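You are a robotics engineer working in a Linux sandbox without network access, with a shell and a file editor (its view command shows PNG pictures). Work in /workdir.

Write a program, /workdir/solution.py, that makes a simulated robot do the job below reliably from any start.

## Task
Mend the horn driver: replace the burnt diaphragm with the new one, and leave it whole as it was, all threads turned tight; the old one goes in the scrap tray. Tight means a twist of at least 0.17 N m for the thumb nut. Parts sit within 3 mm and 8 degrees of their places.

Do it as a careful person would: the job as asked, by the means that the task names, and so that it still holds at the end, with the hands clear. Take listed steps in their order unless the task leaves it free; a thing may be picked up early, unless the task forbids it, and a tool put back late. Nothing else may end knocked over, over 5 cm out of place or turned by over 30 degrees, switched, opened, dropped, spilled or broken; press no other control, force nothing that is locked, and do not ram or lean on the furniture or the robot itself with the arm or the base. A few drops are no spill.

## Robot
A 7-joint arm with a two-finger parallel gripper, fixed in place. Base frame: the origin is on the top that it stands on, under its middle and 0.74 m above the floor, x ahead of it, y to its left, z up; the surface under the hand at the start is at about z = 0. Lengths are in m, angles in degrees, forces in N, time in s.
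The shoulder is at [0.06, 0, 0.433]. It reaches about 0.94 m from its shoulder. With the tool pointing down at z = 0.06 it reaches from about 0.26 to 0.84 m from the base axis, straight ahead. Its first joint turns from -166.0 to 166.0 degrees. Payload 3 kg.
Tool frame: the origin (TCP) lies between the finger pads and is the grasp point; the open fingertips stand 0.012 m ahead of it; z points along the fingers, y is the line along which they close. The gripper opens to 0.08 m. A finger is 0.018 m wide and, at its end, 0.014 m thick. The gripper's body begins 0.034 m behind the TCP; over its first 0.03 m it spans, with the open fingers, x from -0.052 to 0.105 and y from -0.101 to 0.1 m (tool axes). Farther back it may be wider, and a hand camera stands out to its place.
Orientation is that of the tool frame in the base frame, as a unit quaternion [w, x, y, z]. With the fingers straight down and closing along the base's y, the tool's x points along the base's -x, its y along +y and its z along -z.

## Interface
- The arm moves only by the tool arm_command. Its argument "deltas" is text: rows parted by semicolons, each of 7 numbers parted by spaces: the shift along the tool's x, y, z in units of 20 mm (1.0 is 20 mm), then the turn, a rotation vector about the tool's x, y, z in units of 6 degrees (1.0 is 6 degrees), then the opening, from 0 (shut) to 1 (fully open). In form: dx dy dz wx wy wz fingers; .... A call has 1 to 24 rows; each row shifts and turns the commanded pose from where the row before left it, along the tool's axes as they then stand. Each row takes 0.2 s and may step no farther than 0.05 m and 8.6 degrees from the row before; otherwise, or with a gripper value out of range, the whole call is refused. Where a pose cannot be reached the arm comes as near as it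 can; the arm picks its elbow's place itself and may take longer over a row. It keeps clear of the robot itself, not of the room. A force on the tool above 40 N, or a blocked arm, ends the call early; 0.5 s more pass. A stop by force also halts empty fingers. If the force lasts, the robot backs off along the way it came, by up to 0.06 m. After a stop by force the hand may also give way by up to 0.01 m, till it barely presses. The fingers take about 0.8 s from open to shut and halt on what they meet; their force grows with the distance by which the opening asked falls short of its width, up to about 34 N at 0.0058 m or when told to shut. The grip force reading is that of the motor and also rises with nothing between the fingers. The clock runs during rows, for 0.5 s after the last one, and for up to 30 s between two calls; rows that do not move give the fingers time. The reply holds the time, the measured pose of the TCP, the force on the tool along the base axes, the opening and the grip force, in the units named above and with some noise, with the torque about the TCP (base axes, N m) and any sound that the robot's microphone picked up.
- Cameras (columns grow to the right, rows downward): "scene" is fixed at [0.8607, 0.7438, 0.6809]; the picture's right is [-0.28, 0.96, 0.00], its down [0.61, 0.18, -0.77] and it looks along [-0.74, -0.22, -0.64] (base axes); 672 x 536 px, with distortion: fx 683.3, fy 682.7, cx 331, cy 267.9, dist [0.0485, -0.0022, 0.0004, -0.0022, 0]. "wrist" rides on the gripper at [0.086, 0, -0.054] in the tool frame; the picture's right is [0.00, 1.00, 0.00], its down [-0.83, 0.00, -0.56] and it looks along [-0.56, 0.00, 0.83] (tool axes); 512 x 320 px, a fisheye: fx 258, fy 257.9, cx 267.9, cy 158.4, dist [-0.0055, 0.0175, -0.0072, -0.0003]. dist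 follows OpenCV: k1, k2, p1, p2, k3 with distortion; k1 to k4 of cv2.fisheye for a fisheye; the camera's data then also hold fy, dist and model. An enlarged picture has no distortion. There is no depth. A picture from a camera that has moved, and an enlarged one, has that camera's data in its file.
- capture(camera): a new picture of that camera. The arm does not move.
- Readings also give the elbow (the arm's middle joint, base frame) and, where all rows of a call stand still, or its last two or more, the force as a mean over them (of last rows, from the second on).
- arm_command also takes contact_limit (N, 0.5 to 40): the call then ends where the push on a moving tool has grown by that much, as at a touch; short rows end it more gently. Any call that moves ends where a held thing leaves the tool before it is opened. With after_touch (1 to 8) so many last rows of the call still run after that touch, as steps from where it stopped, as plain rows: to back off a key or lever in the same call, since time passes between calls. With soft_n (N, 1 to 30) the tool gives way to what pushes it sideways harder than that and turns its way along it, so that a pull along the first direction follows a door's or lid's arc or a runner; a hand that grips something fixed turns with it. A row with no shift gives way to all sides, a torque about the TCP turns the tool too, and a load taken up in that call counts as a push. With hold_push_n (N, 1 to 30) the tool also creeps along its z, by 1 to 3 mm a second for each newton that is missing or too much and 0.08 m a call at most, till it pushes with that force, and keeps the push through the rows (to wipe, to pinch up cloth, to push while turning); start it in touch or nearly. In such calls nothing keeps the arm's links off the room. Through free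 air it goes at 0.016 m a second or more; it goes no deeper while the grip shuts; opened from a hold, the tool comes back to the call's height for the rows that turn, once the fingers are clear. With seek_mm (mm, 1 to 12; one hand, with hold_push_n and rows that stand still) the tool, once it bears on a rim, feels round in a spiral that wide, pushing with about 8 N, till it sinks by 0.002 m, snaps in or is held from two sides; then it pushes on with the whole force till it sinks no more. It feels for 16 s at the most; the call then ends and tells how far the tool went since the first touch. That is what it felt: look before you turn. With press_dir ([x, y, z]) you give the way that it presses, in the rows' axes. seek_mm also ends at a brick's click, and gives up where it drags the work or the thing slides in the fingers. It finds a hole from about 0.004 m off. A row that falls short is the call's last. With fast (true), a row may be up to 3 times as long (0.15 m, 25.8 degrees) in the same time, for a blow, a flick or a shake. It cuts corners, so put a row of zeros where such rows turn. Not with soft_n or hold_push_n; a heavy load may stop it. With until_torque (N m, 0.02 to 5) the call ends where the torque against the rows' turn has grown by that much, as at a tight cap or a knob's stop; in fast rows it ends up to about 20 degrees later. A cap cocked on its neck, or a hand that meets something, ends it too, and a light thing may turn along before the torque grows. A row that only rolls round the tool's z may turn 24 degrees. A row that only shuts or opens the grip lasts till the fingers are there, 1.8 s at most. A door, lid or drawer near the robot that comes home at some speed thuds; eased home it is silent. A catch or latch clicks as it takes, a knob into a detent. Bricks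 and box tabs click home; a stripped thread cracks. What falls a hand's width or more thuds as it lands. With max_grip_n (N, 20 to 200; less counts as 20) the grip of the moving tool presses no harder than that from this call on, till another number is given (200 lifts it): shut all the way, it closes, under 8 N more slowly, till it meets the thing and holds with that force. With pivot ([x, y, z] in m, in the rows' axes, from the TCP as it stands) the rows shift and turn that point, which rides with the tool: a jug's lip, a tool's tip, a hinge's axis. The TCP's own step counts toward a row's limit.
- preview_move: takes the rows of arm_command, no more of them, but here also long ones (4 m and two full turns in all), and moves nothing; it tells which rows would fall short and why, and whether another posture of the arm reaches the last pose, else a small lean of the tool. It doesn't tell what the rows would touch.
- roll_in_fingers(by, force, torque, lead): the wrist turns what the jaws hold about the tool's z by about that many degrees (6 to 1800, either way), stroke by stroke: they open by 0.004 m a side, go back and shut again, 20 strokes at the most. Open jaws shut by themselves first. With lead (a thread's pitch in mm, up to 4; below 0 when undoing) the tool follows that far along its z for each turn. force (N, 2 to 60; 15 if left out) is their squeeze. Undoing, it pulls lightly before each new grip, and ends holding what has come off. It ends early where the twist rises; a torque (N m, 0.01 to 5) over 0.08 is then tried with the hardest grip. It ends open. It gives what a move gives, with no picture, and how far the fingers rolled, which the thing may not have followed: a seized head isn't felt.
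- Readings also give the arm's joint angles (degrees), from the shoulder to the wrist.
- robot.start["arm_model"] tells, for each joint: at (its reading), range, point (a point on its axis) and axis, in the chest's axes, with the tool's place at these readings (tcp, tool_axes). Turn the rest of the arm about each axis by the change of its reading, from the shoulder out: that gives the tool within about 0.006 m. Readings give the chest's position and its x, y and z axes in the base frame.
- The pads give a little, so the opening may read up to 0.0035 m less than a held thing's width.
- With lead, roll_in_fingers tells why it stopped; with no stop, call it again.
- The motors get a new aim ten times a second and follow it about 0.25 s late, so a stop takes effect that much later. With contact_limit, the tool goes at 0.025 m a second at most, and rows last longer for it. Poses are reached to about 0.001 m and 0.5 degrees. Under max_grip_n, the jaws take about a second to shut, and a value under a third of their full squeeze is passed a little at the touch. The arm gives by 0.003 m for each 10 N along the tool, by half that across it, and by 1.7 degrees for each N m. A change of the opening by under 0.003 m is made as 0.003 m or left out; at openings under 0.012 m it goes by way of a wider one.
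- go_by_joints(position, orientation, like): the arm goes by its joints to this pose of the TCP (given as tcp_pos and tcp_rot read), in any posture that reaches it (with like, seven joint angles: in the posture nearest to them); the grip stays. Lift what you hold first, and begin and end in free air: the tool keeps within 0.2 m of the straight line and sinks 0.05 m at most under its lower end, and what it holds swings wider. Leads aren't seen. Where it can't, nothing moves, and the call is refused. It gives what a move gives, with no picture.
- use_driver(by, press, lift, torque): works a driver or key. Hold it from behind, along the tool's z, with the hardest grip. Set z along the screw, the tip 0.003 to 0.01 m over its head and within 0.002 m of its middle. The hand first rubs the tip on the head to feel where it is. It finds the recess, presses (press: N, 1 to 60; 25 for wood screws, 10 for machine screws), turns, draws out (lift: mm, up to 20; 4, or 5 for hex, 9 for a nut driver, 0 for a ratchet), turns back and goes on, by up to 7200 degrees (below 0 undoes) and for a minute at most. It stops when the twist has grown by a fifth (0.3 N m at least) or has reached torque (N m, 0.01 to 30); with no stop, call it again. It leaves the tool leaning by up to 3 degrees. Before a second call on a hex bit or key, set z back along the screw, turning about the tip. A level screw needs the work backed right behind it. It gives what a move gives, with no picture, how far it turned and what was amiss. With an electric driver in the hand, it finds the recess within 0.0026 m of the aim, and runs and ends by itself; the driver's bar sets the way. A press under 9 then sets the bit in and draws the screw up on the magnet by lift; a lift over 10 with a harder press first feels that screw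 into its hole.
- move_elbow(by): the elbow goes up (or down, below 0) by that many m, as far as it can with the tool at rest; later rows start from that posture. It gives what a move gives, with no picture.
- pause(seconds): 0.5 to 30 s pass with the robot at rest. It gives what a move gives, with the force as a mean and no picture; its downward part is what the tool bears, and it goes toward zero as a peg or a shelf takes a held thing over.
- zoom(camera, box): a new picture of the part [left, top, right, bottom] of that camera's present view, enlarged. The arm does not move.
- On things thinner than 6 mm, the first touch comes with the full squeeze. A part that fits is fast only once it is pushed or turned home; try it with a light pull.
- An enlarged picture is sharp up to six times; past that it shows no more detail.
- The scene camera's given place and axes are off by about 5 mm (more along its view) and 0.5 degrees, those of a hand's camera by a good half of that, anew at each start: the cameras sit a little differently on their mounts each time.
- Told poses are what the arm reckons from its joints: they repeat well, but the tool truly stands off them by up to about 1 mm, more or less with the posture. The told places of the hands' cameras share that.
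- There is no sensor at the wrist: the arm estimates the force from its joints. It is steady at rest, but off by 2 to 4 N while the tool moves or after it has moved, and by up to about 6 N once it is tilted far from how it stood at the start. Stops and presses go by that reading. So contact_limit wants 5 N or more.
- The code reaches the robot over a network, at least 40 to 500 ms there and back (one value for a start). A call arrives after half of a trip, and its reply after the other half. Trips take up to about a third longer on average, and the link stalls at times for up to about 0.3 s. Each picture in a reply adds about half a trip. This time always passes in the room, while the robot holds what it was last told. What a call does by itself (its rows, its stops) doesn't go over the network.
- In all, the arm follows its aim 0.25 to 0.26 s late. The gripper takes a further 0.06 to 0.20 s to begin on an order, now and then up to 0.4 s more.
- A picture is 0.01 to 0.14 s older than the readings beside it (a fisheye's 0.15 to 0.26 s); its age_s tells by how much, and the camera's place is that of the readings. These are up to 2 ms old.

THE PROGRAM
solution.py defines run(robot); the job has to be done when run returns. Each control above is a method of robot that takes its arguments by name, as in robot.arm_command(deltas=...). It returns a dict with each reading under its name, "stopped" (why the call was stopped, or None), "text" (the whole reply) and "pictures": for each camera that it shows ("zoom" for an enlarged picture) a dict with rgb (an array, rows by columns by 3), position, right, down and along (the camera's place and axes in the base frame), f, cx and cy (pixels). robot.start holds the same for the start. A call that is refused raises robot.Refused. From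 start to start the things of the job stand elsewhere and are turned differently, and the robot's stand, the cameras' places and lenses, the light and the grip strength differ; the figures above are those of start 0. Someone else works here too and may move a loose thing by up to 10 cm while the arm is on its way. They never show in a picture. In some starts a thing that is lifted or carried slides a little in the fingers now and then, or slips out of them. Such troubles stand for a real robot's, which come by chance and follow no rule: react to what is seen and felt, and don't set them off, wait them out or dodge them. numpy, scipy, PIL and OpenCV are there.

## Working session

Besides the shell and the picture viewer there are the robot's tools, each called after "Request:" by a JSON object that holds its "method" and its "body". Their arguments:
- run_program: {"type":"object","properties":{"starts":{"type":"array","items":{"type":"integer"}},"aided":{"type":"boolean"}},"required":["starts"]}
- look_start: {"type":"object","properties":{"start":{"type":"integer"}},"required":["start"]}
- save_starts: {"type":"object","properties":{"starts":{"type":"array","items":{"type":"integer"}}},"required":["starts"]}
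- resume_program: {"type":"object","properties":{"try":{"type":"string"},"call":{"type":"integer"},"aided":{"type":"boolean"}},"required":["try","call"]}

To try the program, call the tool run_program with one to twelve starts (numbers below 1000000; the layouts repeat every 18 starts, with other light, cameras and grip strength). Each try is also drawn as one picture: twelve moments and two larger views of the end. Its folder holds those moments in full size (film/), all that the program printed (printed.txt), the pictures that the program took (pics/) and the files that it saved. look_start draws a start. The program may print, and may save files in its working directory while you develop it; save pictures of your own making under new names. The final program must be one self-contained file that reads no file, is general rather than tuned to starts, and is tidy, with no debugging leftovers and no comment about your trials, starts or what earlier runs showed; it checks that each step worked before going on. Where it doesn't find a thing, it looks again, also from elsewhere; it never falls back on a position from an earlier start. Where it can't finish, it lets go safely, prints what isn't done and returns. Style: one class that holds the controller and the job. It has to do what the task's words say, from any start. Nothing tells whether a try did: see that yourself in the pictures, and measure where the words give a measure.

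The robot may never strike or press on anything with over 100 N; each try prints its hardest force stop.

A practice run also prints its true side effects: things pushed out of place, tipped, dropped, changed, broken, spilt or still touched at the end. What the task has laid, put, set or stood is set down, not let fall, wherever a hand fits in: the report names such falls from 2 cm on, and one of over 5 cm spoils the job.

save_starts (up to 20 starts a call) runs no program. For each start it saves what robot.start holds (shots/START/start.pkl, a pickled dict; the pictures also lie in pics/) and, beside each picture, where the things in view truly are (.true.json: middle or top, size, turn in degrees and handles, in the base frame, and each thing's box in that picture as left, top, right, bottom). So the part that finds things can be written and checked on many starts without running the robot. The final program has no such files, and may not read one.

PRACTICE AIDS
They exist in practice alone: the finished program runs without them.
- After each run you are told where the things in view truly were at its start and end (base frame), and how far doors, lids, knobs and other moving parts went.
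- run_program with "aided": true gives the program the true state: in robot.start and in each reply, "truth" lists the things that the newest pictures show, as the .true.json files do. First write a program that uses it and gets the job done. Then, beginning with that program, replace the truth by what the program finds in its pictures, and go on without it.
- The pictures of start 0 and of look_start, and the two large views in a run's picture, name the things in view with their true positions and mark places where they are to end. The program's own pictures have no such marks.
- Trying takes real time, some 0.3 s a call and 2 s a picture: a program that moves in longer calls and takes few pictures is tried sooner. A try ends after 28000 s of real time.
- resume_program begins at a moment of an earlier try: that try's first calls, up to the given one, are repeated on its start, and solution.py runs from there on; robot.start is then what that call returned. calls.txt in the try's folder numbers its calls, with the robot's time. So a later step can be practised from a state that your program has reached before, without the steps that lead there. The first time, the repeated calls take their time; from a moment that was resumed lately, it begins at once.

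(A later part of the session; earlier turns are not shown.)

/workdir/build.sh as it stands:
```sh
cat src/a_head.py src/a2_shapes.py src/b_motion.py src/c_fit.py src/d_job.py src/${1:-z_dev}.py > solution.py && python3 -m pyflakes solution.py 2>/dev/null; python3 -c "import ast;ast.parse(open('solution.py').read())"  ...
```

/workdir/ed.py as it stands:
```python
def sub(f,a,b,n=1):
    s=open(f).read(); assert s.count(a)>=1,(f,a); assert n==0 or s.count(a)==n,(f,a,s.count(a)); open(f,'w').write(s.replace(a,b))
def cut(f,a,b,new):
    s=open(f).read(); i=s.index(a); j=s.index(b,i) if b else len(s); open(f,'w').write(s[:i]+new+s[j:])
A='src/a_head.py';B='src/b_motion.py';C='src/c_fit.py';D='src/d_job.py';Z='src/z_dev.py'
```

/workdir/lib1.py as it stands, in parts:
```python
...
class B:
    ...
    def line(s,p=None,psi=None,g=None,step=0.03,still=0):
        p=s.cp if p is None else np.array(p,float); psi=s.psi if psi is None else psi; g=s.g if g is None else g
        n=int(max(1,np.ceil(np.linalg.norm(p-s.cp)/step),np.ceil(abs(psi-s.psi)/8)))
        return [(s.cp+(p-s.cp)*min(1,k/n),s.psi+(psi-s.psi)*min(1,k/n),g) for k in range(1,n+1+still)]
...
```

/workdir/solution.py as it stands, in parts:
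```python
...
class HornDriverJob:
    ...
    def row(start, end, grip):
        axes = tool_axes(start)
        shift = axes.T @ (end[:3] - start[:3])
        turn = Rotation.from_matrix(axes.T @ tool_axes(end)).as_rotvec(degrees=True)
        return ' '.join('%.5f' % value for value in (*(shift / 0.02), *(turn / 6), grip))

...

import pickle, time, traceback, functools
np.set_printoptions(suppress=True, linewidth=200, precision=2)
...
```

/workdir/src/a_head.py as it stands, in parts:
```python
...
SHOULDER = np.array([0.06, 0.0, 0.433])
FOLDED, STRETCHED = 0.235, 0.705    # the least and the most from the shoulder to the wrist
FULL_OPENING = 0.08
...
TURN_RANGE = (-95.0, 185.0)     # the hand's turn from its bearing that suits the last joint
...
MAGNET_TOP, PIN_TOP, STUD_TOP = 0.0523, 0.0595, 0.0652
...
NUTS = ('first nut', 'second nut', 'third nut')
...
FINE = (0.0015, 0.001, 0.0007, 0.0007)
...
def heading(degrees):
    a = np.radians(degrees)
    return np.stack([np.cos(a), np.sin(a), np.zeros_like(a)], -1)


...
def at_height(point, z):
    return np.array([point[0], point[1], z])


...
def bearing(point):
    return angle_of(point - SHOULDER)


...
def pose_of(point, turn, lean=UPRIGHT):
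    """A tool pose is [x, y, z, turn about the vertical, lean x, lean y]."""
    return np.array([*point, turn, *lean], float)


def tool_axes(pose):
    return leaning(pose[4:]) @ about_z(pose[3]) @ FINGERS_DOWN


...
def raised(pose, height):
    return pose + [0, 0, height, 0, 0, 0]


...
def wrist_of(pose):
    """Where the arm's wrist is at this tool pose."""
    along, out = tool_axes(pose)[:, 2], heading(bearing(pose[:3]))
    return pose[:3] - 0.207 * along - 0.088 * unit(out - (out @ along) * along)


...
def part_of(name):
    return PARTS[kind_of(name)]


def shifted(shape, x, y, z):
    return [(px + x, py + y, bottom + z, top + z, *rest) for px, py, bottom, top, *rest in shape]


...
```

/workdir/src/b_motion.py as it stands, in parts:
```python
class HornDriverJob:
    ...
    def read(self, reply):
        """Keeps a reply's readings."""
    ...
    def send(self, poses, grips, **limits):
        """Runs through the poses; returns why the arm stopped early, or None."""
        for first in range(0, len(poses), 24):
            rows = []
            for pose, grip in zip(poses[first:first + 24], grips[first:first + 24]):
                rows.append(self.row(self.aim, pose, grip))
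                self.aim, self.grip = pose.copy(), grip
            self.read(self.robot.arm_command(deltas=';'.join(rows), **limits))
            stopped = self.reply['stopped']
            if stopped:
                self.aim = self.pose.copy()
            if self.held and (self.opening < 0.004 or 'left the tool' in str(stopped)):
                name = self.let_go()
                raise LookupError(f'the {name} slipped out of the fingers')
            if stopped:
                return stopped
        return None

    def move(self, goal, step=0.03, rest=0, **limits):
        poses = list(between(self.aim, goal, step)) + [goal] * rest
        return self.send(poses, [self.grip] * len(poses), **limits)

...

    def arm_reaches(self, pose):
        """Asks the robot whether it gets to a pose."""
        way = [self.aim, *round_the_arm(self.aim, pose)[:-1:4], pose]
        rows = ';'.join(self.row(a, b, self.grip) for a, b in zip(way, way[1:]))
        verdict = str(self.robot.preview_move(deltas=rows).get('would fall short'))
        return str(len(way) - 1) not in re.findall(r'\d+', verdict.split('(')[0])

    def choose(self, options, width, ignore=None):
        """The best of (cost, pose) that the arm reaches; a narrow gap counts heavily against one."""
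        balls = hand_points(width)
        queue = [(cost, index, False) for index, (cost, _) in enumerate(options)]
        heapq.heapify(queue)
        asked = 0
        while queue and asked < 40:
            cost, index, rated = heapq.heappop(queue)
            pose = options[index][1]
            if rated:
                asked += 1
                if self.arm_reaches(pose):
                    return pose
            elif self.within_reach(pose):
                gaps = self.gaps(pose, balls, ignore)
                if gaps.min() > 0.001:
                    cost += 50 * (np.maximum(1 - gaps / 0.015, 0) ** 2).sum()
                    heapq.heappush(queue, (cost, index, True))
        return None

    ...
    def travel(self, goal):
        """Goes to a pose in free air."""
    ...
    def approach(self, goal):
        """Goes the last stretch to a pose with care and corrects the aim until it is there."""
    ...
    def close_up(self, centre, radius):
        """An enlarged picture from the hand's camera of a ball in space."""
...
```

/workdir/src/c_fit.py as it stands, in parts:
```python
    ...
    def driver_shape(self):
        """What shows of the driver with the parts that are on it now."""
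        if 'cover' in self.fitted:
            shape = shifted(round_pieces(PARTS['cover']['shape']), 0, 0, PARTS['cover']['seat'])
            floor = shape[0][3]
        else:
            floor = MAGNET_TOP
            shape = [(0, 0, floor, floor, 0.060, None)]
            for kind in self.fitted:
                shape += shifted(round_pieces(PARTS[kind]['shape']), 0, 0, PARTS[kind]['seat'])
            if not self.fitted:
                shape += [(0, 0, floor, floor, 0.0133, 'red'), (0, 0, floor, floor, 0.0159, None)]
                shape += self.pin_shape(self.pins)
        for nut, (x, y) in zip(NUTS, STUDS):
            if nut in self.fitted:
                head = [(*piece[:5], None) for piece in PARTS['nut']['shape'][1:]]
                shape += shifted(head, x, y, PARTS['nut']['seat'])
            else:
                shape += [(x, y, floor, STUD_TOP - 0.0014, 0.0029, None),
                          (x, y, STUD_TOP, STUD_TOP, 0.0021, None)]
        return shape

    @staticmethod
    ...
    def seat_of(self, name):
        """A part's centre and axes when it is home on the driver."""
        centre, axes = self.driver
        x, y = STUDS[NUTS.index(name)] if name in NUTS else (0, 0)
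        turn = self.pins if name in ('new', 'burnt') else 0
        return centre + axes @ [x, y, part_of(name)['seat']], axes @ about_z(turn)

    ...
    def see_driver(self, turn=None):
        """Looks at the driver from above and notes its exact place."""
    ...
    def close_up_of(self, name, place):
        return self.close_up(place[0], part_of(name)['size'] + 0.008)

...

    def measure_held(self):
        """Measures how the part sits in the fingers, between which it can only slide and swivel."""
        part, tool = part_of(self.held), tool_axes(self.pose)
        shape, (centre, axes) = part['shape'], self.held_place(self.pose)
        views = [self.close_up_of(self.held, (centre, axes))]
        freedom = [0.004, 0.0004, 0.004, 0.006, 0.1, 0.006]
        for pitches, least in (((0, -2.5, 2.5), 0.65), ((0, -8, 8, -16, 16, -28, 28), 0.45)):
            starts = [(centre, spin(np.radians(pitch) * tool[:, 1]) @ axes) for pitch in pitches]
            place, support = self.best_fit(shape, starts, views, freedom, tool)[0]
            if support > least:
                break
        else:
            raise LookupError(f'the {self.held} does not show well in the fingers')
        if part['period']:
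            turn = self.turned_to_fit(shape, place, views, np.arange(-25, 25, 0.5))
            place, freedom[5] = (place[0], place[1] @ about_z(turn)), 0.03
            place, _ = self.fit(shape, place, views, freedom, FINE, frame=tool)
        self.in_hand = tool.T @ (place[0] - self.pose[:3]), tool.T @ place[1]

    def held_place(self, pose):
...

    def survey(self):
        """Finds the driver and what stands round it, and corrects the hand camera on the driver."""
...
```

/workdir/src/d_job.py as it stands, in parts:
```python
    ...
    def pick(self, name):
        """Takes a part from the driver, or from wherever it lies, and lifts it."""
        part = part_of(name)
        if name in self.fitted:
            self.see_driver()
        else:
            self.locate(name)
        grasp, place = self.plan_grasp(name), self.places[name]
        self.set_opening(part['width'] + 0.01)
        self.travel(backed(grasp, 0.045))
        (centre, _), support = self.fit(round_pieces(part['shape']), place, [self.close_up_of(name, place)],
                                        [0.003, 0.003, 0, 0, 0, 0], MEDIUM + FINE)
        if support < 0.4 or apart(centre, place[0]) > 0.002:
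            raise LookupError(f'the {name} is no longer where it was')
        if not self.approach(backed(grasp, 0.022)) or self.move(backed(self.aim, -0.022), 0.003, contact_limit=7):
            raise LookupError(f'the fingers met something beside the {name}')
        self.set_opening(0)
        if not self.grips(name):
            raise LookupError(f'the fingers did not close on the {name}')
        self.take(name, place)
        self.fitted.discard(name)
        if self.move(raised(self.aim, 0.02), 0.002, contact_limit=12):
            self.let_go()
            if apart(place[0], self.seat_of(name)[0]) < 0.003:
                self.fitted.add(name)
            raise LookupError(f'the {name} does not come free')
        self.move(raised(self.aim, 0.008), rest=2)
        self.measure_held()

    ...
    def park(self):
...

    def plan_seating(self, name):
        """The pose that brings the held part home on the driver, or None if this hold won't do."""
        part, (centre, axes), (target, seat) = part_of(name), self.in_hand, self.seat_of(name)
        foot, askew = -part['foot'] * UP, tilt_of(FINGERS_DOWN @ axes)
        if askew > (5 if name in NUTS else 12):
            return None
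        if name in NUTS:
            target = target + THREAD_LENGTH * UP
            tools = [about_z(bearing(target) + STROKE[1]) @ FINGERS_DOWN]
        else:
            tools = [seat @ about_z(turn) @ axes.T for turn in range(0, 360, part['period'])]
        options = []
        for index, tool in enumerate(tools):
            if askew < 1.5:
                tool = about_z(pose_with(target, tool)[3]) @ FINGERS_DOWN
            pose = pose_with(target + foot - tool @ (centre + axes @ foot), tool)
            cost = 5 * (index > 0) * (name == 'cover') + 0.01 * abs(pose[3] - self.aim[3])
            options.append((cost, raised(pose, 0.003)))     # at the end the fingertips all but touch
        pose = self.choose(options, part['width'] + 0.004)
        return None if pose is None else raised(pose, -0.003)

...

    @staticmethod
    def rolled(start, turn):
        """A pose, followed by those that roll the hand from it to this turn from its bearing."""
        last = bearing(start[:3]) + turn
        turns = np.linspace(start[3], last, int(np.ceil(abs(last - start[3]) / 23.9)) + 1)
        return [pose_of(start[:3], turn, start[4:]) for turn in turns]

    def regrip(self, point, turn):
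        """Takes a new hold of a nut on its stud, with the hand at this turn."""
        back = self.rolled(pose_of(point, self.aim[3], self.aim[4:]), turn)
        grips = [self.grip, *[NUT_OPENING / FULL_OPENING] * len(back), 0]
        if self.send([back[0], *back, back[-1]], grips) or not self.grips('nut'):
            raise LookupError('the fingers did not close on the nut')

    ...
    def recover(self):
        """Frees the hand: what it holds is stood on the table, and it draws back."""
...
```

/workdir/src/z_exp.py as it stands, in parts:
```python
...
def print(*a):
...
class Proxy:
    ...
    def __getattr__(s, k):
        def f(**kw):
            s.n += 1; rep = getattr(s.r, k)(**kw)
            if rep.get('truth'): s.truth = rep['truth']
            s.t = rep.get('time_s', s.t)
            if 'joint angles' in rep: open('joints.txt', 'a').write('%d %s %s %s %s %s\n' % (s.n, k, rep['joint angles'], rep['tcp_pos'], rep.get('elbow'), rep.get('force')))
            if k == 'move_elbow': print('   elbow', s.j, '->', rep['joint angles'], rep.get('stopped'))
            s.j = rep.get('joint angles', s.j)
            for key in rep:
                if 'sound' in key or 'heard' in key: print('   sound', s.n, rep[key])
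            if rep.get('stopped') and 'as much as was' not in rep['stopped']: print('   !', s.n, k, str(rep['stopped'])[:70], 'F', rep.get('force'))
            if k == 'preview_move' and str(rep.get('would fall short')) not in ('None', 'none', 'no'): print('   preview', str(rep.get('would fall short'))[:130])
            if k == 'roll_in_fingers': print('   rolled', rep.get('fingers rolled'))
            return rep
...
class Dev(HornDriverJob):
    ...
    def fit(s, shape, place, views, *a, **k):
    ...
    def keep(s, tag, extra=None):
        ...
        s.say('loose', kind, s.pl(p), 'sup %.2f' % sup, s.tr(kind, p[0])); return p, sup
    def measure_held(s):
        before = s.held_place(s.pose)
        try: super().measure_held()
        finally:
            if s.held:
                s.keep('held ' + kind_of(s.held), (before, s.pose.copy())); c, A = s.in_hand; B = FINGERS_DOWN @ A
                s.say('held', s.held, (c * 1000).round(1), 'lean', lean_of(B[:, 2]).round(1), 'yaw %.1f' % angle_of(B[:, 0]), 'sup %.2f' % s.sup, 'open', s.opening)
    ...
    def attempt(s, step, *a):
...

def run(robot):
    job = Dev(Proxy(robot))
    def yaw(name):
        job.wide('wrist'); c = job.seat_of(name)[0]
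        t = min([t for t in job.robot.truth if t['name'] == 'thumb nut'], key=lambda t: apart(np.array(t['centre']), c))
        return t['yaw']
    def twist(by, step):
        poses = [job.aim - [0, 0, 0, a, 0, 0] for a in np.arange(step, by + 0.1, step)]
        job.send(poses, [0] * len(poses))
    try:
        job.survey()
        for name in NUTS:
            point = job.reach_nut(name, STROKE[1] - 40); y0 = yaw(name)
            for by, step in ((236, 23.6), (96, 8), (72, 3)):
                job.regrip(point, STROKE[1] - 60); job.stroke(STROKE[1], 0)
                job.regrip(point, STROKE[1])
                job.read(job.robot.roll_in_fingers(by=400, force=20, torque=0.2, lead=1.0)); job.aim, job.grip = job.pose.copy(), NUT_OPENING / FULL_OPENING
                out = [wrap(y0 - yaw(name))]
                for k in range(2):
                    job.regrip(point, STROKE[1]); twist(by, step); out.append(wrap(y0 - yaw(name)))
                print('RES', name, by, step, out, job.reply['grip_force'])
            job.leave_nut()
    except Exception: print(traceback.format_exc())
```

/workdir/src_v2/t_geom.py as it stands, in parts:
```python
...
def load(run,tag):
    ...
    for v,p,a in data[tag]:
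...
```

View /workdir/v/a.png

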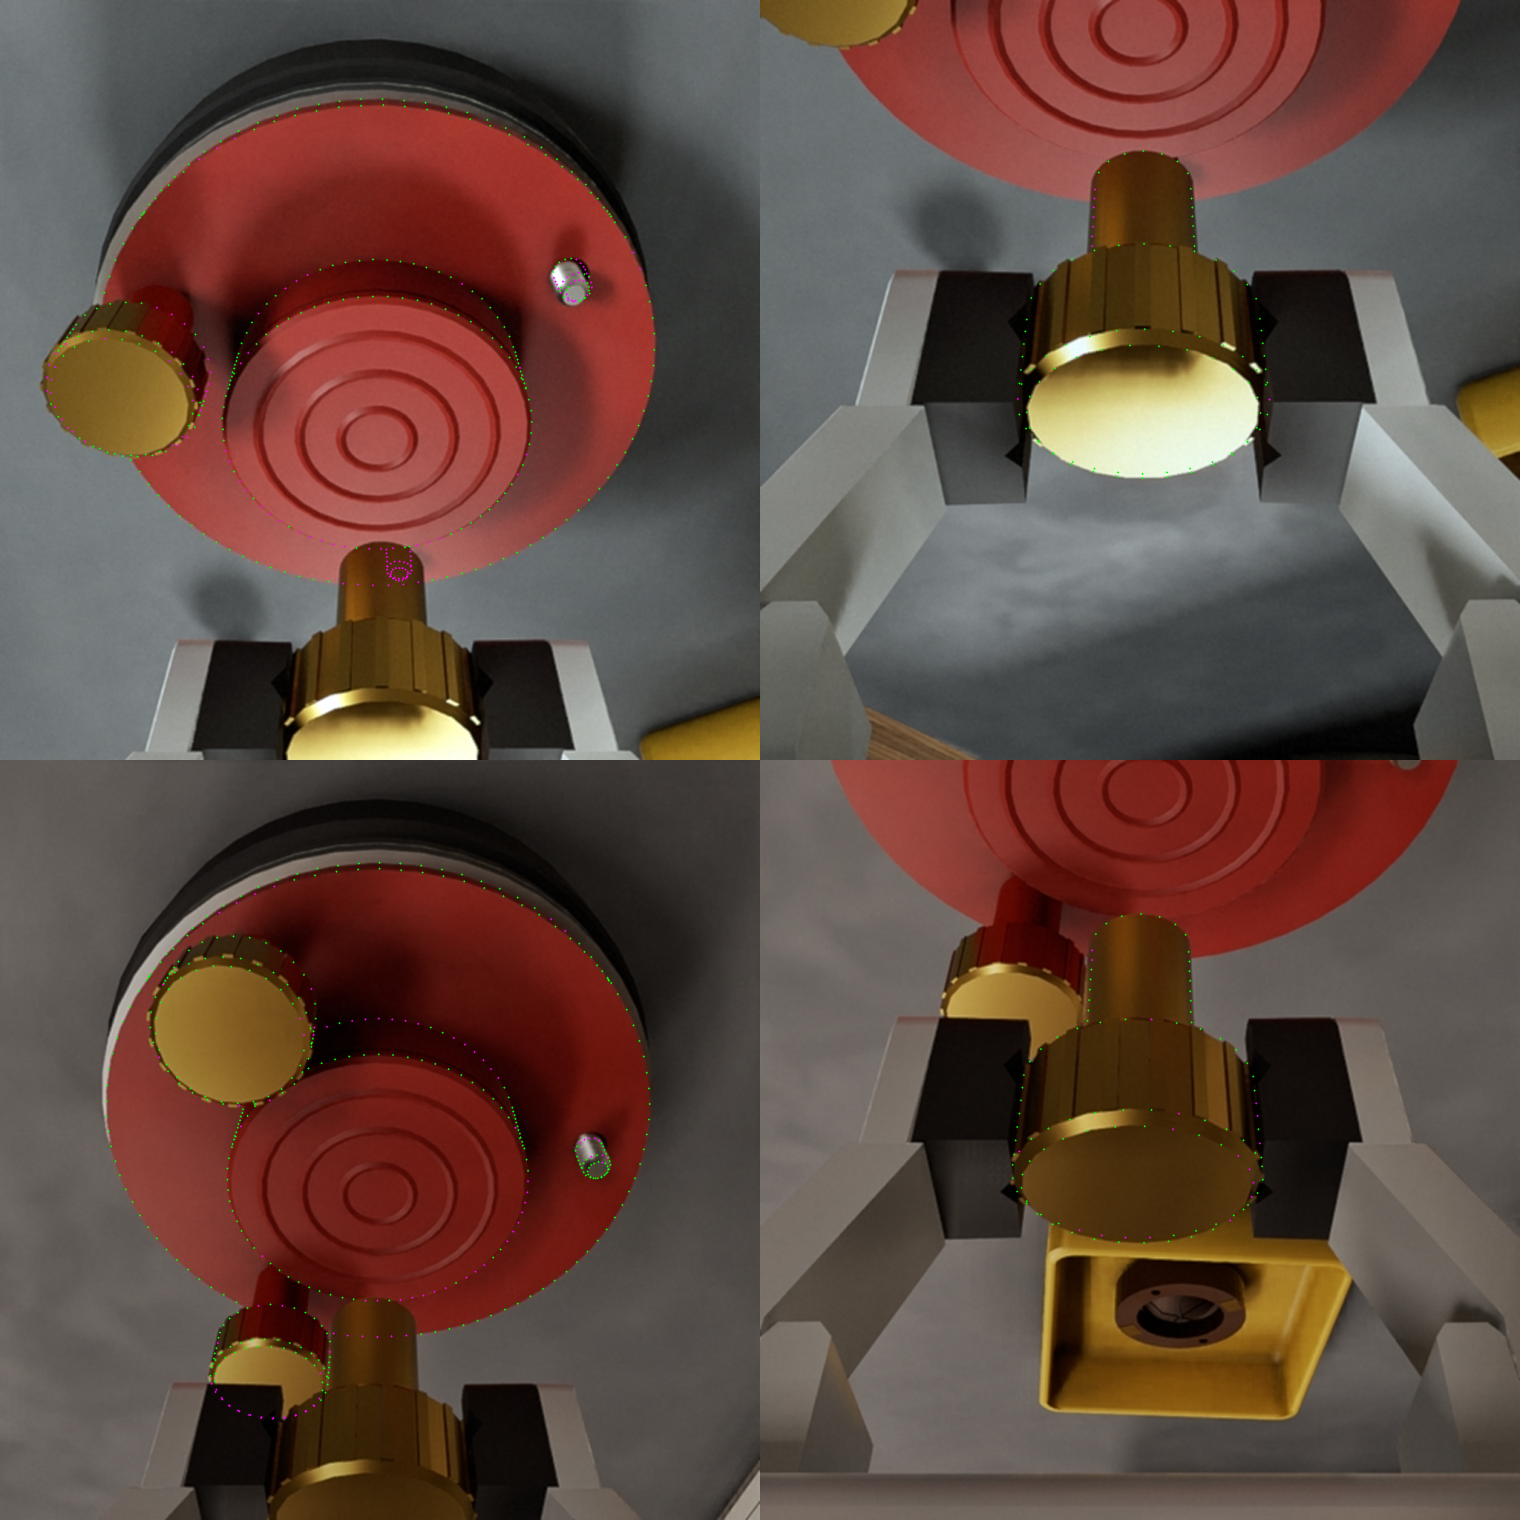

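```bash
cd /workdir && python3 - <<'EOF'
from ed import *
# shortfalls
sub(B,"""            stopped = self.reply['stopped']
            if stopped:""","""            stopped = self.reply['stopped'] or next((key for key in self.reply if 'out of reach' in key), None)
            if stopped:""")
cut(B,"    @staticmethod\n    def within_reach(pose):","    def arm_reaches",'''    @staticmethod
    def within_reach(pose):
        """Whether the arm, elbow up, gets to a pose without a joint near its end."""
        wrist, way = wrist_of(pose) - SHOULDER, bearing(pose[:3])
        span, out, along = np.linalg.norm(wrist), heading(way), tool_axes(pose)[:, 2]
        if not (FOLDED < span < STRETCHED and wrist @ out > 0.12 and abs(way) < 150):
            return False
        forearm = np.arctan2(wrist @ out, -wrist[2]) - np.arccos(
            (FOREARM ** 2 + span ** 2 - UPPER_ARM ** 2) / (2 * FOREARM * span))
        return (np.degrees(forearm - np.arctan2(along @ out, -along[2])) > WRIST_BEND
                and TURN_RANGE[0] <= pose[3] - way <= TURN_RANGE[1] and np.linalg.norm(pose[4:]) <= 55)

''')
sub(A,"FOLDED, STRETCHED =","UPPER_ARM, FOREARM = 0.3266, 0.3928\nWRIST_BEND = -17.0              # the least angle from the forearm's line outward to the fingers\nFOLDED, STRETCHED =")
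sub(B,"            elif self.within_reach(pose):","            elif self.within_reach(pose) and self.within_reach(raised(pose, 0.02)):")
# held part
cut(C,"    def measure_held(self):","        for pitches, least in",'''    def measure_held(self, standing=False):
        """Measures how the part sits in the fingers, between which it can only slide and swivel.

        One picture hardly tells how far off a thing is. So a part that still stands is taken to
        have kept its height, and a lifted one to have slid only along the fingers.
        """
        part, tool = part_of(self.held), tool_axes(self.pose)
        shape, (centre, axes) = part['shape'], self.held_place(self.pose)
        views = [self.close_up_of(self.held, (centre, axes))]
        freedom = [0.004 * standing, 0.0004, 0.004 * (not standing), 0.006, 0.1, 0.006]
''')
sub(C,"""            if support > least:
                break
        else:
            raise LookupError(f'the {self.held} does not""","""            if support > least:
                break
            freedom[0] = freedom[2] = 0.004
        else:
            raise LookupError(f'the {self.held} does not""")
sub(D,"""        self.fitted.discard(name)
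        if self.move(raised(self.aim, 0.02), 0.002, contact_limit=12):""","""        self.fitted.discard(name)
        self.measure_held(standing=True)
        if self.move(raised(self.aim, 0.02), 0.002, contact_limit=12):""")
sub(Z,"    def measure_held(s):","    def measure_held(s, **k):")
sub(Z,"try: super().measure_held()","try: super().measure_held(**k)")
sub(Z,"            if k == 'preview_move' and","            for key in rep:\n                if 'out of reach' in key: print('   !', s.n, k, str(rep[key])[:100])\n            if k == 'preview_move' and")
sub(D,"if askew > (5 if name in NUTS else 12):","if askew > 4:")
# stud
sub(C,'''                shape += [(x, y, floor, STUD_TOP - 0.0014, 0.0029, None),
                          (x, y, STUD_TOP, STUD_TOP, 0.0021, None)]
        return shape
''','''                shape += shifted(self.stud_shape(floor), x, y, 0)
        return shape

    @staticmethod
    def stud_shape(floor):
        return [(0, 0, floor, STUD_TOP - 0.0014, 0.0029, None), (0, 0, STUD_TOP, STUD_TOP, 0.0021, None)]
''')
s=open(Z).read()
i=s.index("def run(robot):")
open('src/z_exp.py','w').write(s[:i]+'''
def run(robot):
    job = Dev(Proxy(robot)); data = []
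    try:
        job.survey()
        for name in NUTS: job.attempt(job.put_aside, name)
        for name in NUTS:
          try:
            job.pick(name); goal = job.plan_seating(name); job.see_driver(goal[3]); goal = job.plan_seating(name)
            job.travel(raised(goal, 0.035)); job.measure_held(); goal = job.plan_seating(name)
            stud = at_height(job.seat_of(name)[0], 0)
            job.fit(job.stud_shape(0.057), (stud, np.eye(3)), [job.close_up(at_height(stud, 0.062), 0.016)], [0.001, 0.001, 0, 0, 0, 0], FINE); job.keep('stud', stud)
            print('stud', (job.lastfit[1][0] - stud) @ tool_axes(goal) * 1000, job.sup)
            rec = dict(name=name, goal=goal, in_hand=job.in_hand, stud=stud, n=job.robot.n, probes=[]); data.append(rec)
            T = tool_axes(goal); top = pose_of(at_height(goal, 0.0935), goal[3])
            job.approach(top)
            offs = [(x, y) for x, y in [(0, 0), (-3, 0), (3, 0), (0, 3), (0, -3), (-2.2, 0), (2.2, 0), (0, 2.2), (0, -2.2), (-1.5, 0), (1.5, 0), (0, 1.5), (0, -1.5), (1.5, 1.5), (-1.5, -1.5), (1.5, -1.5), (-1.5, 1.5), (-0.8, 0), (0.8, 0), (0, 0.8), (0, -0.8)][::-1]]
            offs = sorted(offs, key=lambda o: -np.hypot(*o))
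            for x, y in offs:
                p = top.copy(); p[:3] += T @ [x, y, 0] / 1000
                job.move(p, rest=1); before = job.pose.copy()
                job.move(pose_of(at_height(p, 0.0892), goal[3]), 0.0007, rest=1, contact_limit=6)
                rec['probes'].append((x, y, before, job.pose.copy(), job.reply['force']))
                print('probe', x, y, ((before - goal)[:3] @ T * 1000)[:2].round(1), ((job.pose - goal)[:3] @ T * 1000)[:2].round(1), 'z %.1f' % (job.pose[2] * 1000), job.reply['force'])
                job.move(pose_of(at_height(job.aim, 0.0935), goal[3]), 0.002)
                pickle.dump(data, open('data.pkl', 'wb'))
            job.move(raised(job.aim, 0.03), 0.005); job.measure_held(); job.park()
          except LookupError as e:
            print(e); job.recover()
    except Exception: print(traceback.format_exc())
''')
EOF
sh build.sh z_exp
```

```text
1493 solution.py
```

Request:
{"method": "run_program", "body": {"starts": [12,13,3,9,7,8], "aided": true}}

```text
start 12: the program ran to its end; ended at 742 s after 451 calls; force stops 0; side effects: none; picture: runs/028_start12/film.png
truly, at the start (base frame, m): new diaphragm middle [0.105, 0.757, 0.013], turned 5.0 degrees; driver cover middle [0.281, 0.6, 0.063], turned -90.0 degrees; thumb nut middle [0.326, 0.6, 0.073], turned -90.0 degrees; thumb nut middle [0.257, 0.64, 0.073], turned -90.0 degrees; thumb nut middle [0.257, 0.56, 0.073], turned -90.0 degrees; scrap top [0.3, 0.3, 0.004], turned -94.0 degrees; driver magnet middle [0.28, 0.6, 0.033], turned -90.0 degrees; cork rest middle [0.14, 0.804, 0.009], turned -55.0 degrees
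truly, at the end (base frame, m): new diaphragm middle [0.105, 0.757, 0.013], turned 5.0 degrees; driver cover middle [0.28, 0.598, 0.063], turned -88.0 degrees; thumb nut middle [0.15, 0.505, 0.016], turned 145.0 degrees; thumb nut middle [0.122, 0.59, 0.016], turned 111.0 degrees; thumb nut middle [0.241, 0.444, 0.016], turned 114.0 degrees; scrap top [0.3, 0.3, 0.004], turned -94.0 degrees; driver magnet middle [0.279, 0.598, 0.033], turned -88.0 degrees; scrap tray middle [0.3, 0.3, 0.014], turned -94.0 degrees; cork rest middle [0.14, 0.804, 0.009], turned -55.0 degrees; driver leaflet middle [0.562, 0.602, 0.133], turned -88.0 degrees

start 13: the program ran to its end; ended at 725 s after 460 calls; force stops 0; side effects: none; picture: runs/028_start13/film.png
truly, at the start (base frame, m): new diaphragm middle [0.825, 0.157, 0.011], turned 131.0 degrees; driver cover middle [0.65, 0.169, 0.063], turned 180.0 degrees; thumb nut middle [0.65, 0.124, 0.073], turned 180.0 degrees; thumb nut middle [0.69, 0.193, 0.073], turned 180.0 degrees; thumb nut middle [0.61, 0.193, 0.073], turned 180.0 degrees; scrap top [0.35, 0.15, 0.004], turned 176.0 degrees; driver magnet middle [0.65, 0.17, 0.033], turned 180.0 degrees; driver leaflet middle [0.582, -0.105, 0.133], turned 172.0 degrees; scrap tray middle [0.35, 0.15, 0.014], turned 176.0 degrees; cork rest middle [0.787, 0.1, 0.009], turned 178.0 degrees
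truly, at the end (base frame, m): driver cover middle [0.65, 0.17, 0.063], turned -179.0 degrees; thumb nut middle [0.569, 0.31, 0.016], turned 21.0 degrees; thumb nut middle [0.656, 0.331, 0.016], turned -40.0 degrees; thumb nut middle [0.501, 0.224, 0.016], turned 86.0 degrees; scrap top [0.35, 0.15, 0.004], turned 176.0 degrees; driver magnet middle [0.65, 0.17, 0.033], turned -179.0 degrees; scrap tray middle [0.35, 0.15, 0.014], turned 176.0 degrees; driver leaflet middle [0.582, -0.105, 0.133], turned 172.0 degrees

start 3: the program ran to its end; ended at 769 s after 452 calls; force stops 0; side effects: none; picture: runs/028_start3/film.png
truly, at the start (base frame, m): new diaphragm middle [0.067, -0.777, 0.011], turned 39.0 degrees; driver cover middle [0.12, -0.5, 0.063], turned 90.0 degrees; thumb nut middle [0.074, -0.5, 0.073], turned 90.0 degrees; thumb nut middle [0.143, -0.54, 0.073], turned 90.0 degrees; thumb nut middle [0.143, -0.46, 0.073], turned 90.0 degrees; scrap top [0.1, -0.2, 0.004], turned 86.0 degrees
truly, at the end (base frame, m): new diaphragm middle [0.067, -0.777, 0.011], turned 39.0 degrees; driver cover middle [0.12, -0.499, 0.063], turned 90.0 degrees; thumb nut middle [0.267, -0.433, 0.016], turned -70.0 degrees; thumb nut middle [0.21, -0.366, 0.016], turned -52.0 degrees; thumb nut middle [0.274, -0.543, 0.016], turned -118.0 degrees; scrap top [0.1, -0.2, 0.004], turned 86.0 degrees; driver magnet middle [0.12, -0.499, 0.033], turned 90.0 degrees; scrap tray middle [0.1, -0.2, 0.014], turned 86.0 degrees; cork rest middle [0.054, -0.713, 0.009], turned 78.0 degrees; driver leaflet middle [-0.176, -0.483, 0.133], turned 97.0 degrees

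start 9: the program ran to its end; ended at 755 s after 458 calls; force stops 0; side effects: none; picture: runs/028_start9/film.png
truly, at the start (base frame, m): new diaphragm middle [0.396, 0.216, 0.013], turned -78.0 degrees; driver cover middle [0.509, 0.269, 0.063], turned 45.0 degrees; thumb nut middle [0.477, 0.301, 0.073], turned 45.0 degrees; thumb nut middle [0.497, 0.224, 0.073], turned 45.0 degrees; thumb nut middle [0.554, 0.28, 0.073], turned 45.0 degrees; scrap top [0.707, 0.495, 0.004], turned 41.0 degrees; driver leaflet middle [0.294, 0.481, 0.133], turned 41.0 degrees; cork rest middle [0.328, 0.201, 0.009], turned 51.0 degrees; driver magnet middle [0.509, 0.269, 0.033], turned 45.0 degrees
truly, at the end (base frame, m): new diaphragm middle [0.396, 0.216, 0.013], turned -78.0 degrees; driver cover middle [0.509, 0.268, 0.063], turned 45.0 degrees; thumb nut middle [0.603, 0.372, 0.016], turned -132.0 degrees; thumb nut middle [0.598, 0.136, 0.016], turned -128.0 degrees; thumb nut middle [0.662, 0.224, 0.016], turned -90.0 degrees; driver magnet middle [0.509, 0.268, 0.033], turned 45.0 degrees; scrap tray middle [0.707, 0.495, 0.014], turned 41.0 degrees; cork rest middle [0.328, 0.201, 0.009], turned 51.0 degrees; driver leaflet middle [0.294, 0.481, 0.133], turned 41.0 degrees

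start 7: the program ran to its end; ended at 538 s after 285 calls; force stops 0; side effects: hd nut0 is still touched; picture: runs/028_start7/film.png
truly, at the start (base frame, m): new diaphragm middle [0.239, 0.752, 0.007], turned -69.0 degrees; driver cover middle [0.28, 0.5, 0.063], turned -90.0 degrees; thumb nut middle [0.326, 0.5, 0.073], turned -90.0 degrees; thumb nut middle [0.257, 0.54, 0.073], turned -90.0 degrees; thumb nut middle [0.257, 0.46, 0.073], turned -90.0 degrees; scrap top [0.3, 0.2, 0.004], turned -94.0 degrees; driver magnet middle [0.28, 0.5, 0.033], turned -90.0 degrees; cork rest middle [0.208, 0.669, 0.009], turned -49.0 degrees
truly, at the end (base frame, m): new diaphragm middle [0.239, 0.752, 0.007], turned -69.0 degrees; driver cover middle [0.28, 0.499, 0.063], turned -91.0 degrees; thumb nut middle [0.202, 0.361, 0.016], turned 92.0 degrees; thumb nut middle [0.14, 0.575, 0.016], turned 82.0 degrees; thumb nut middle [0.12, 0.487, 0.016], turned 122.0 degrees; scrap top [0.3, 0.2, 0.004], turned -94.0 degrees; driver magnet middle [0.28, 0.498, 0.033], turned -90.0 degrees; scrap tray middle [0.3, 0.2, 0.014], turned -94.0 degrees; cork rest middle [0.208, 0.669, 0.009], turned -49.0 degrees; driver leaflet middle [0.555, 0.511, 0.133], turned -106.0 degrees

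start 8: the program ran to its end; ended at 850 s after 449 calls; force stops 0; side effects: none; picture: runs/028_start8/film.png
truly, at the start (base frame, m): new diaphragm middle [0.552, 0.465, 0.007], turned 39.0 degrees; driver cover middle [0.41, 0.509, 0.063], turned -135.0 degrees; thumb nut middle [0.443, 0.477, 0.073], turned -135.0 degrees; thumb nut middle [0.422, 0.554, 0.073], turned -135.0 degrees; thumb nut middle [0.366, 0.497, 0.073], turned -135.0 degrees; scrap top [0.212, 0.283, 0.004], turned -139.0 degrees; driver leaflet middle [0.657, 0.331, 0.133], turned -141.0 degrees; driver magnet middle [0.41, 0.509, 0.033], turned -135.0 degrees; scrap tray middle [0.212, 0.283, 0.014], turned -139.0 degrees
truly, at the end (base frame, m): driver cover middle [0.411, 0.508, 0.063], turned -135.0 degrees; thumb nut middle [0.281, 0.415, 0.016], turned 26.0 degrees; thumb nut middle [0.252, 0.498, 0.016], turned 141.0 degrees; thumb nut middle [0.268, 0.585, 0.016], turned 31.0 degrees; scrap top [0.212, 0.283, 0.004], turned -139.0 degrees; scrap tray middle [0.212, 0.283, 0.014], turned -139.0 degrees; driver magnet middle [0.41, 0.508, 0.033], turned -135.0 degrees; driver leaflet middle [0.657, 0.331, 0.133], turned -141.0 degrees; cork rest middle [0.566, 0.679, 0.009], turned -127.0 degrees
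```

```bash
cd /workdir; for s in 12 13 3 9 7 8; do echo == $s; grep -v "probe\|elbow" runs/028_start$s/log.txt | awk '/grasp/{f=1} f' | grep "held\|^stud\|!\|not\|Trace" | cut -c1-110 | sed 's/ lean//; s/yaw.*sup/sup/; s/open.*//' | paste -sd' ' | sed 's/\[[0-9]* [0-9]*s\] held//g; s/  */ /g' | fold -w 220; done
python3 - <<'EOF'
import pickle,numpy as np,cv2
exec(open('solution.py').read().split('import pickle, time')[0])
ims=[]
for s in (12,13,3,9,7,8):
    D=pickle.load(open(f'runs/028_start{s}/data.pkl','rb')); row=[]
    for rec in D:
        im=np.full((300,300,3),255,np.uint8); T=tool_axes(rec['goal'])
        cv2.line(im,(150,0),(150,300),(200,200,200)); cv2.line(im,(0,150),(300,150),(200,200,200)); cv2.circle(im,(150,150),40,(200,200,200)); cv2.circle(im,(150,150),80,(200,200,200))
        for x,y,b,a,F in rec['probes']:
            p=((b-rec['goal'])[:3]@T*1000)[:2]; q=((a-rec['goal'])[:3]@T*1000)[:2]; z=a[2]*1000
            c=(0,160,0) if z<89.75 else (0,0,255) if z>90.2 else (0,160,255)
            P=lambda p:(int(150+40*p[0]),int(150-40*p[1]))
            cv2.line(im,P(p),P(q),c); cv2.circle(im,P(q),4,c,-1); cv2.putText(im,'%.1f'%(z-89),(P(q)[0]+4,P(q)[1]-3),0,0.35,(0,0,0))
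        cv2.putText(im,f'{s} {rec["name"]}',(2,12),0,0.45,(0,0,0)); cv2.rectangle(im,(0,0),(299,299),(0,0,0)); row.append(im)
    while len(row)<3: row.append(np.zeros((300,300,3),np.uint8))
    ims.append(np.vstack(row))
cv2.imwrite('v/a.png',np.hstack(ims))
EOF
```

```text
== 12
 first nut [-2.1 0.4 -0.1] [-0.1 -0.4] sup 0.83 first nut [-2.1 0.4 0.4] [-0.2 -0.7] sup 0.80 first nut [-2.1 0.3 0.2] [-0.3 -0.7] sup 0.77 stud [-0.27 0.25 0. ] 0.8958333333333334 first nut [-2.1 0.2 2.8] [-0.2 -1.7] su
p 0.80 second nut [0.3 0.2 0.3] [0.2 0.2] sup 0.87 second nut [0.3 0.2 0.3] [0.1 0.3] sup 0.86 second nut [ 0.3 -0. 0.1] [-0.2 0.2] sup 0.85 stud [-0.02 -0.27 0. ] 0.9375 second nut [0.3 0. 2.8] [-0.5 -0.8] sup 0.86 thir
d nut [-0.3 0.2 0. ] [0.2 0.1] sup 0.85 third nut [-0.3 0.3 0.2] [ 0.2 -0.3] sup 0.86 third nut [-0.3 0.3 0.1] [ 0.2 -0.1] sup 0.86 stud [-0.33 0.38 0. ] 0.9375 third nut [-0.3 0.4 0. ] [0.5 5.5] sup 0.86 
== 13
 first nut [-1.9 -0.4 -0.1] [-0. -0.5] sup 0.84 first nut [-1.9 -0.3 0.3] [-0.2 -0.8] sup 0.85 first nut [-1.9 -0.7 0. ] [-0.3 -1.2] sup 0.76 stud [0.09 0.31 0. ] 0.9361702127659575 first nut [-1.9 -0.4 1.6] [-0.3 2.3] s
up 0.83 second nut [-0.5 0.1 0.5] [-0. -0.5] sup 0.93 second nut [-0.5 0. 0.8] [ 0.1 -0.4] sup 0.84 second nut [-0.5 -0.1 0.9] [ 0.2 -0.6] sup 0.78 stud [0.22 0.15 0. ] 0.9583333333333334 second nut [-0.5 -0.4 2.7] [ 0.3
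 -1.1] sup 0.90 third nut [-0.6 -0.7 0.5] [-0. -0.3] sup 0.83 third nut [-0.6 -0.6 0.3] [-0.1 -0.5] sup 0.83 third nut [-0.6 -0.5 0.6] [-0.1 -0.6] sup 0.83 stud [0.07 0.43 0. ] 0.8958333333333334 third nut [-0.6 -0.4 2.9
] [0.1 0.6] sup 0.89 
== 3
 first nut [ 0.1 -0.1 1.4] [-0.1 -0. ] sup 0.86 first nut [0.1 0.1 1.4] [-0.2 -0.2] sup 0.77 first nut [ 0.1 -0.2 1.3] [0. 0.3] sup 0.84 stud [-0.02 0.14 0. ] 0.9375 first nut [ 0.1 -0.2 2.4] [-0.1 -3.1] sup 0.86 second 
nut [-0.6 -0.1 0.3] [ 0.4 -0.6] sup 0.83 second nut [-0.6 0.3 0.3] [ 0.6 -0.4] sup 0.86 second nut [-0.6 0.1 0.7] [ 0.7 -0.6] sup 0.81 stud [ 0.23 -0.23 0. ] 0.9375 second nut [-0.6 -0. 4. ] [ 0.9 -0.2] sup 0.83 third nu
t [-0.4 -0. 0.4] [ 0.2 -0.4] sup 0.90 third nut [-0.4 -0.4 0.5] [ 0.2 -0.4] sup 0.92 third nut [-0.4 -0.4 0.2] [ 0.1 -0.5] sup 0.89 stud [-0.33 -0.14 0. ] 0.9375 third nut [-0.4 -0. 3.6] [ 0.2 -0.4] sup 0.87 
== 9
 first nut [0.2 0.2 0.5] [-0.1 0.2] sup 0.89 first nut [0.2 0.3 0.5] [0.1 0.2] sup 0.90 first nut [0.2 0.5 0.2] [ 0.2 -0.1] sup 0.93 stud [ 0.61 -0.06 0. ] 0.9166666666666666 first nut [0.2 0.6 1.9] [-0.1 2.1] sup 0.87 !
 251 arm_command stopped in row 8: the held thing left the tool; the commanded pose is F [-0.3, 0.7, -1.1 second nut [0.2 0.3 0.2] [0. 0.7] sup 0.83 second nut [0.2 0.1 0. ] [0.1 0.6] sup 0.88 second nut [0.2 0.2 0.1] [0
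.1 0.5] sup 0.83 stud [ 0.16 -0.19 0. ] 0.875 second nut [0.2 0.3 3.2] [0.2 0.5] sup 0.88 third nut [0.3 0.3 0.1] [-0. 0.1] sup 0.91 third nut [0.3 0.3 0.1] [-0.2 0. ] sup 0.92 third nut [ 0.3 0.5 -0.1] [-0.2 0.2] sup 0.
89 stud [-0.26 0.06 0. ] 0.8125 third nut [0.3 0.1 3.5] [-0.3 0.6] sup 0.88 
== 7
 first nut [ 0.2 -0.3 -0.5] [-0.4 -0.2] sup 0.85 ! 163 arm_command stopped in row 3: the held thing left the tool; the commanded pose is F [-0.7, 0.3, -0.6 second nut [-0.6 0. 0.3] [ 0. -0.4] sup 0.87 second nut [-0.6 0.
4 0.2] [ 0.1 -0.3] sup 0.85 second nut [-0.6 0.3 -0. ] [ 0.2 -0.2] sup 0.85 stud [0.07 0.12 0. ] 0.9583333333333334 second nut [-0.6 0. 3. ] [ 0.1 -0.1] sup 0.88 third nut [-0.4 0. -0.5] [-0.1 -0.5] sup 0.81 third nut [-
0.4 0. -0.5] [-0.1 -0.5] sup 0.44 the third nut does not show well in the fingers Traceback (most recent call last): self.measure_held() File "solution.py", line 1441, in measure_held try: super().measure_held(**k) File 
"solution.py", line 947, in measure_held raise LookupError(f'the {self.held} does not show well in the fingers') LookupError: the third nut does not show well in the fingers During handling of the above exception, anothe
r exception occurred: Traceback (most recent call last): return self.set_down([self.free_spot(self.held)])
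== 8
 first nut [-0.9 -0. -0.7] [-0. -0.2] sup 0.81 first nut [-0.9 0.1 -0.7] [0. 0.3] sup 0.78 first nut [-0.9 0. -0.7] [-0. -0.3] sup 0.71 stud [-0.17 0.09 0. ] 0.9361702127659575 first nut [-0.9 -0.1 2.5] [-0.2 -3. ] sup 0
.80 second nut [0. 0.2 0.7] [-0. -0.5] sup 0.86 second nut [0. 0.4 0.5] [-0. -0.3] sup 0.85 second nut [ 0. -0. 0.6] [0. 0.2] sup 0.81 stud [-0.07 0.19 0. ] 0.9787234042553191 second nut [0. 0.1 2.9] [0. 2.9] sup 0.80 th
ird nut [-1.5 0.5 -0.3] [ 0.2 -0.8] sup 0.85 third nut [-1.5 0.8 -0. ] [ 0.2 -0.9] sup 0.79 third nut [-1.5 0.4 0.2] [ 0.1 -0.3] sup 0.72 stud [-0.18 -0.09 0. ] 0.875 third nut [-1.5 -0.1 1.7] [0.2 0.7] sup 0.83 
```

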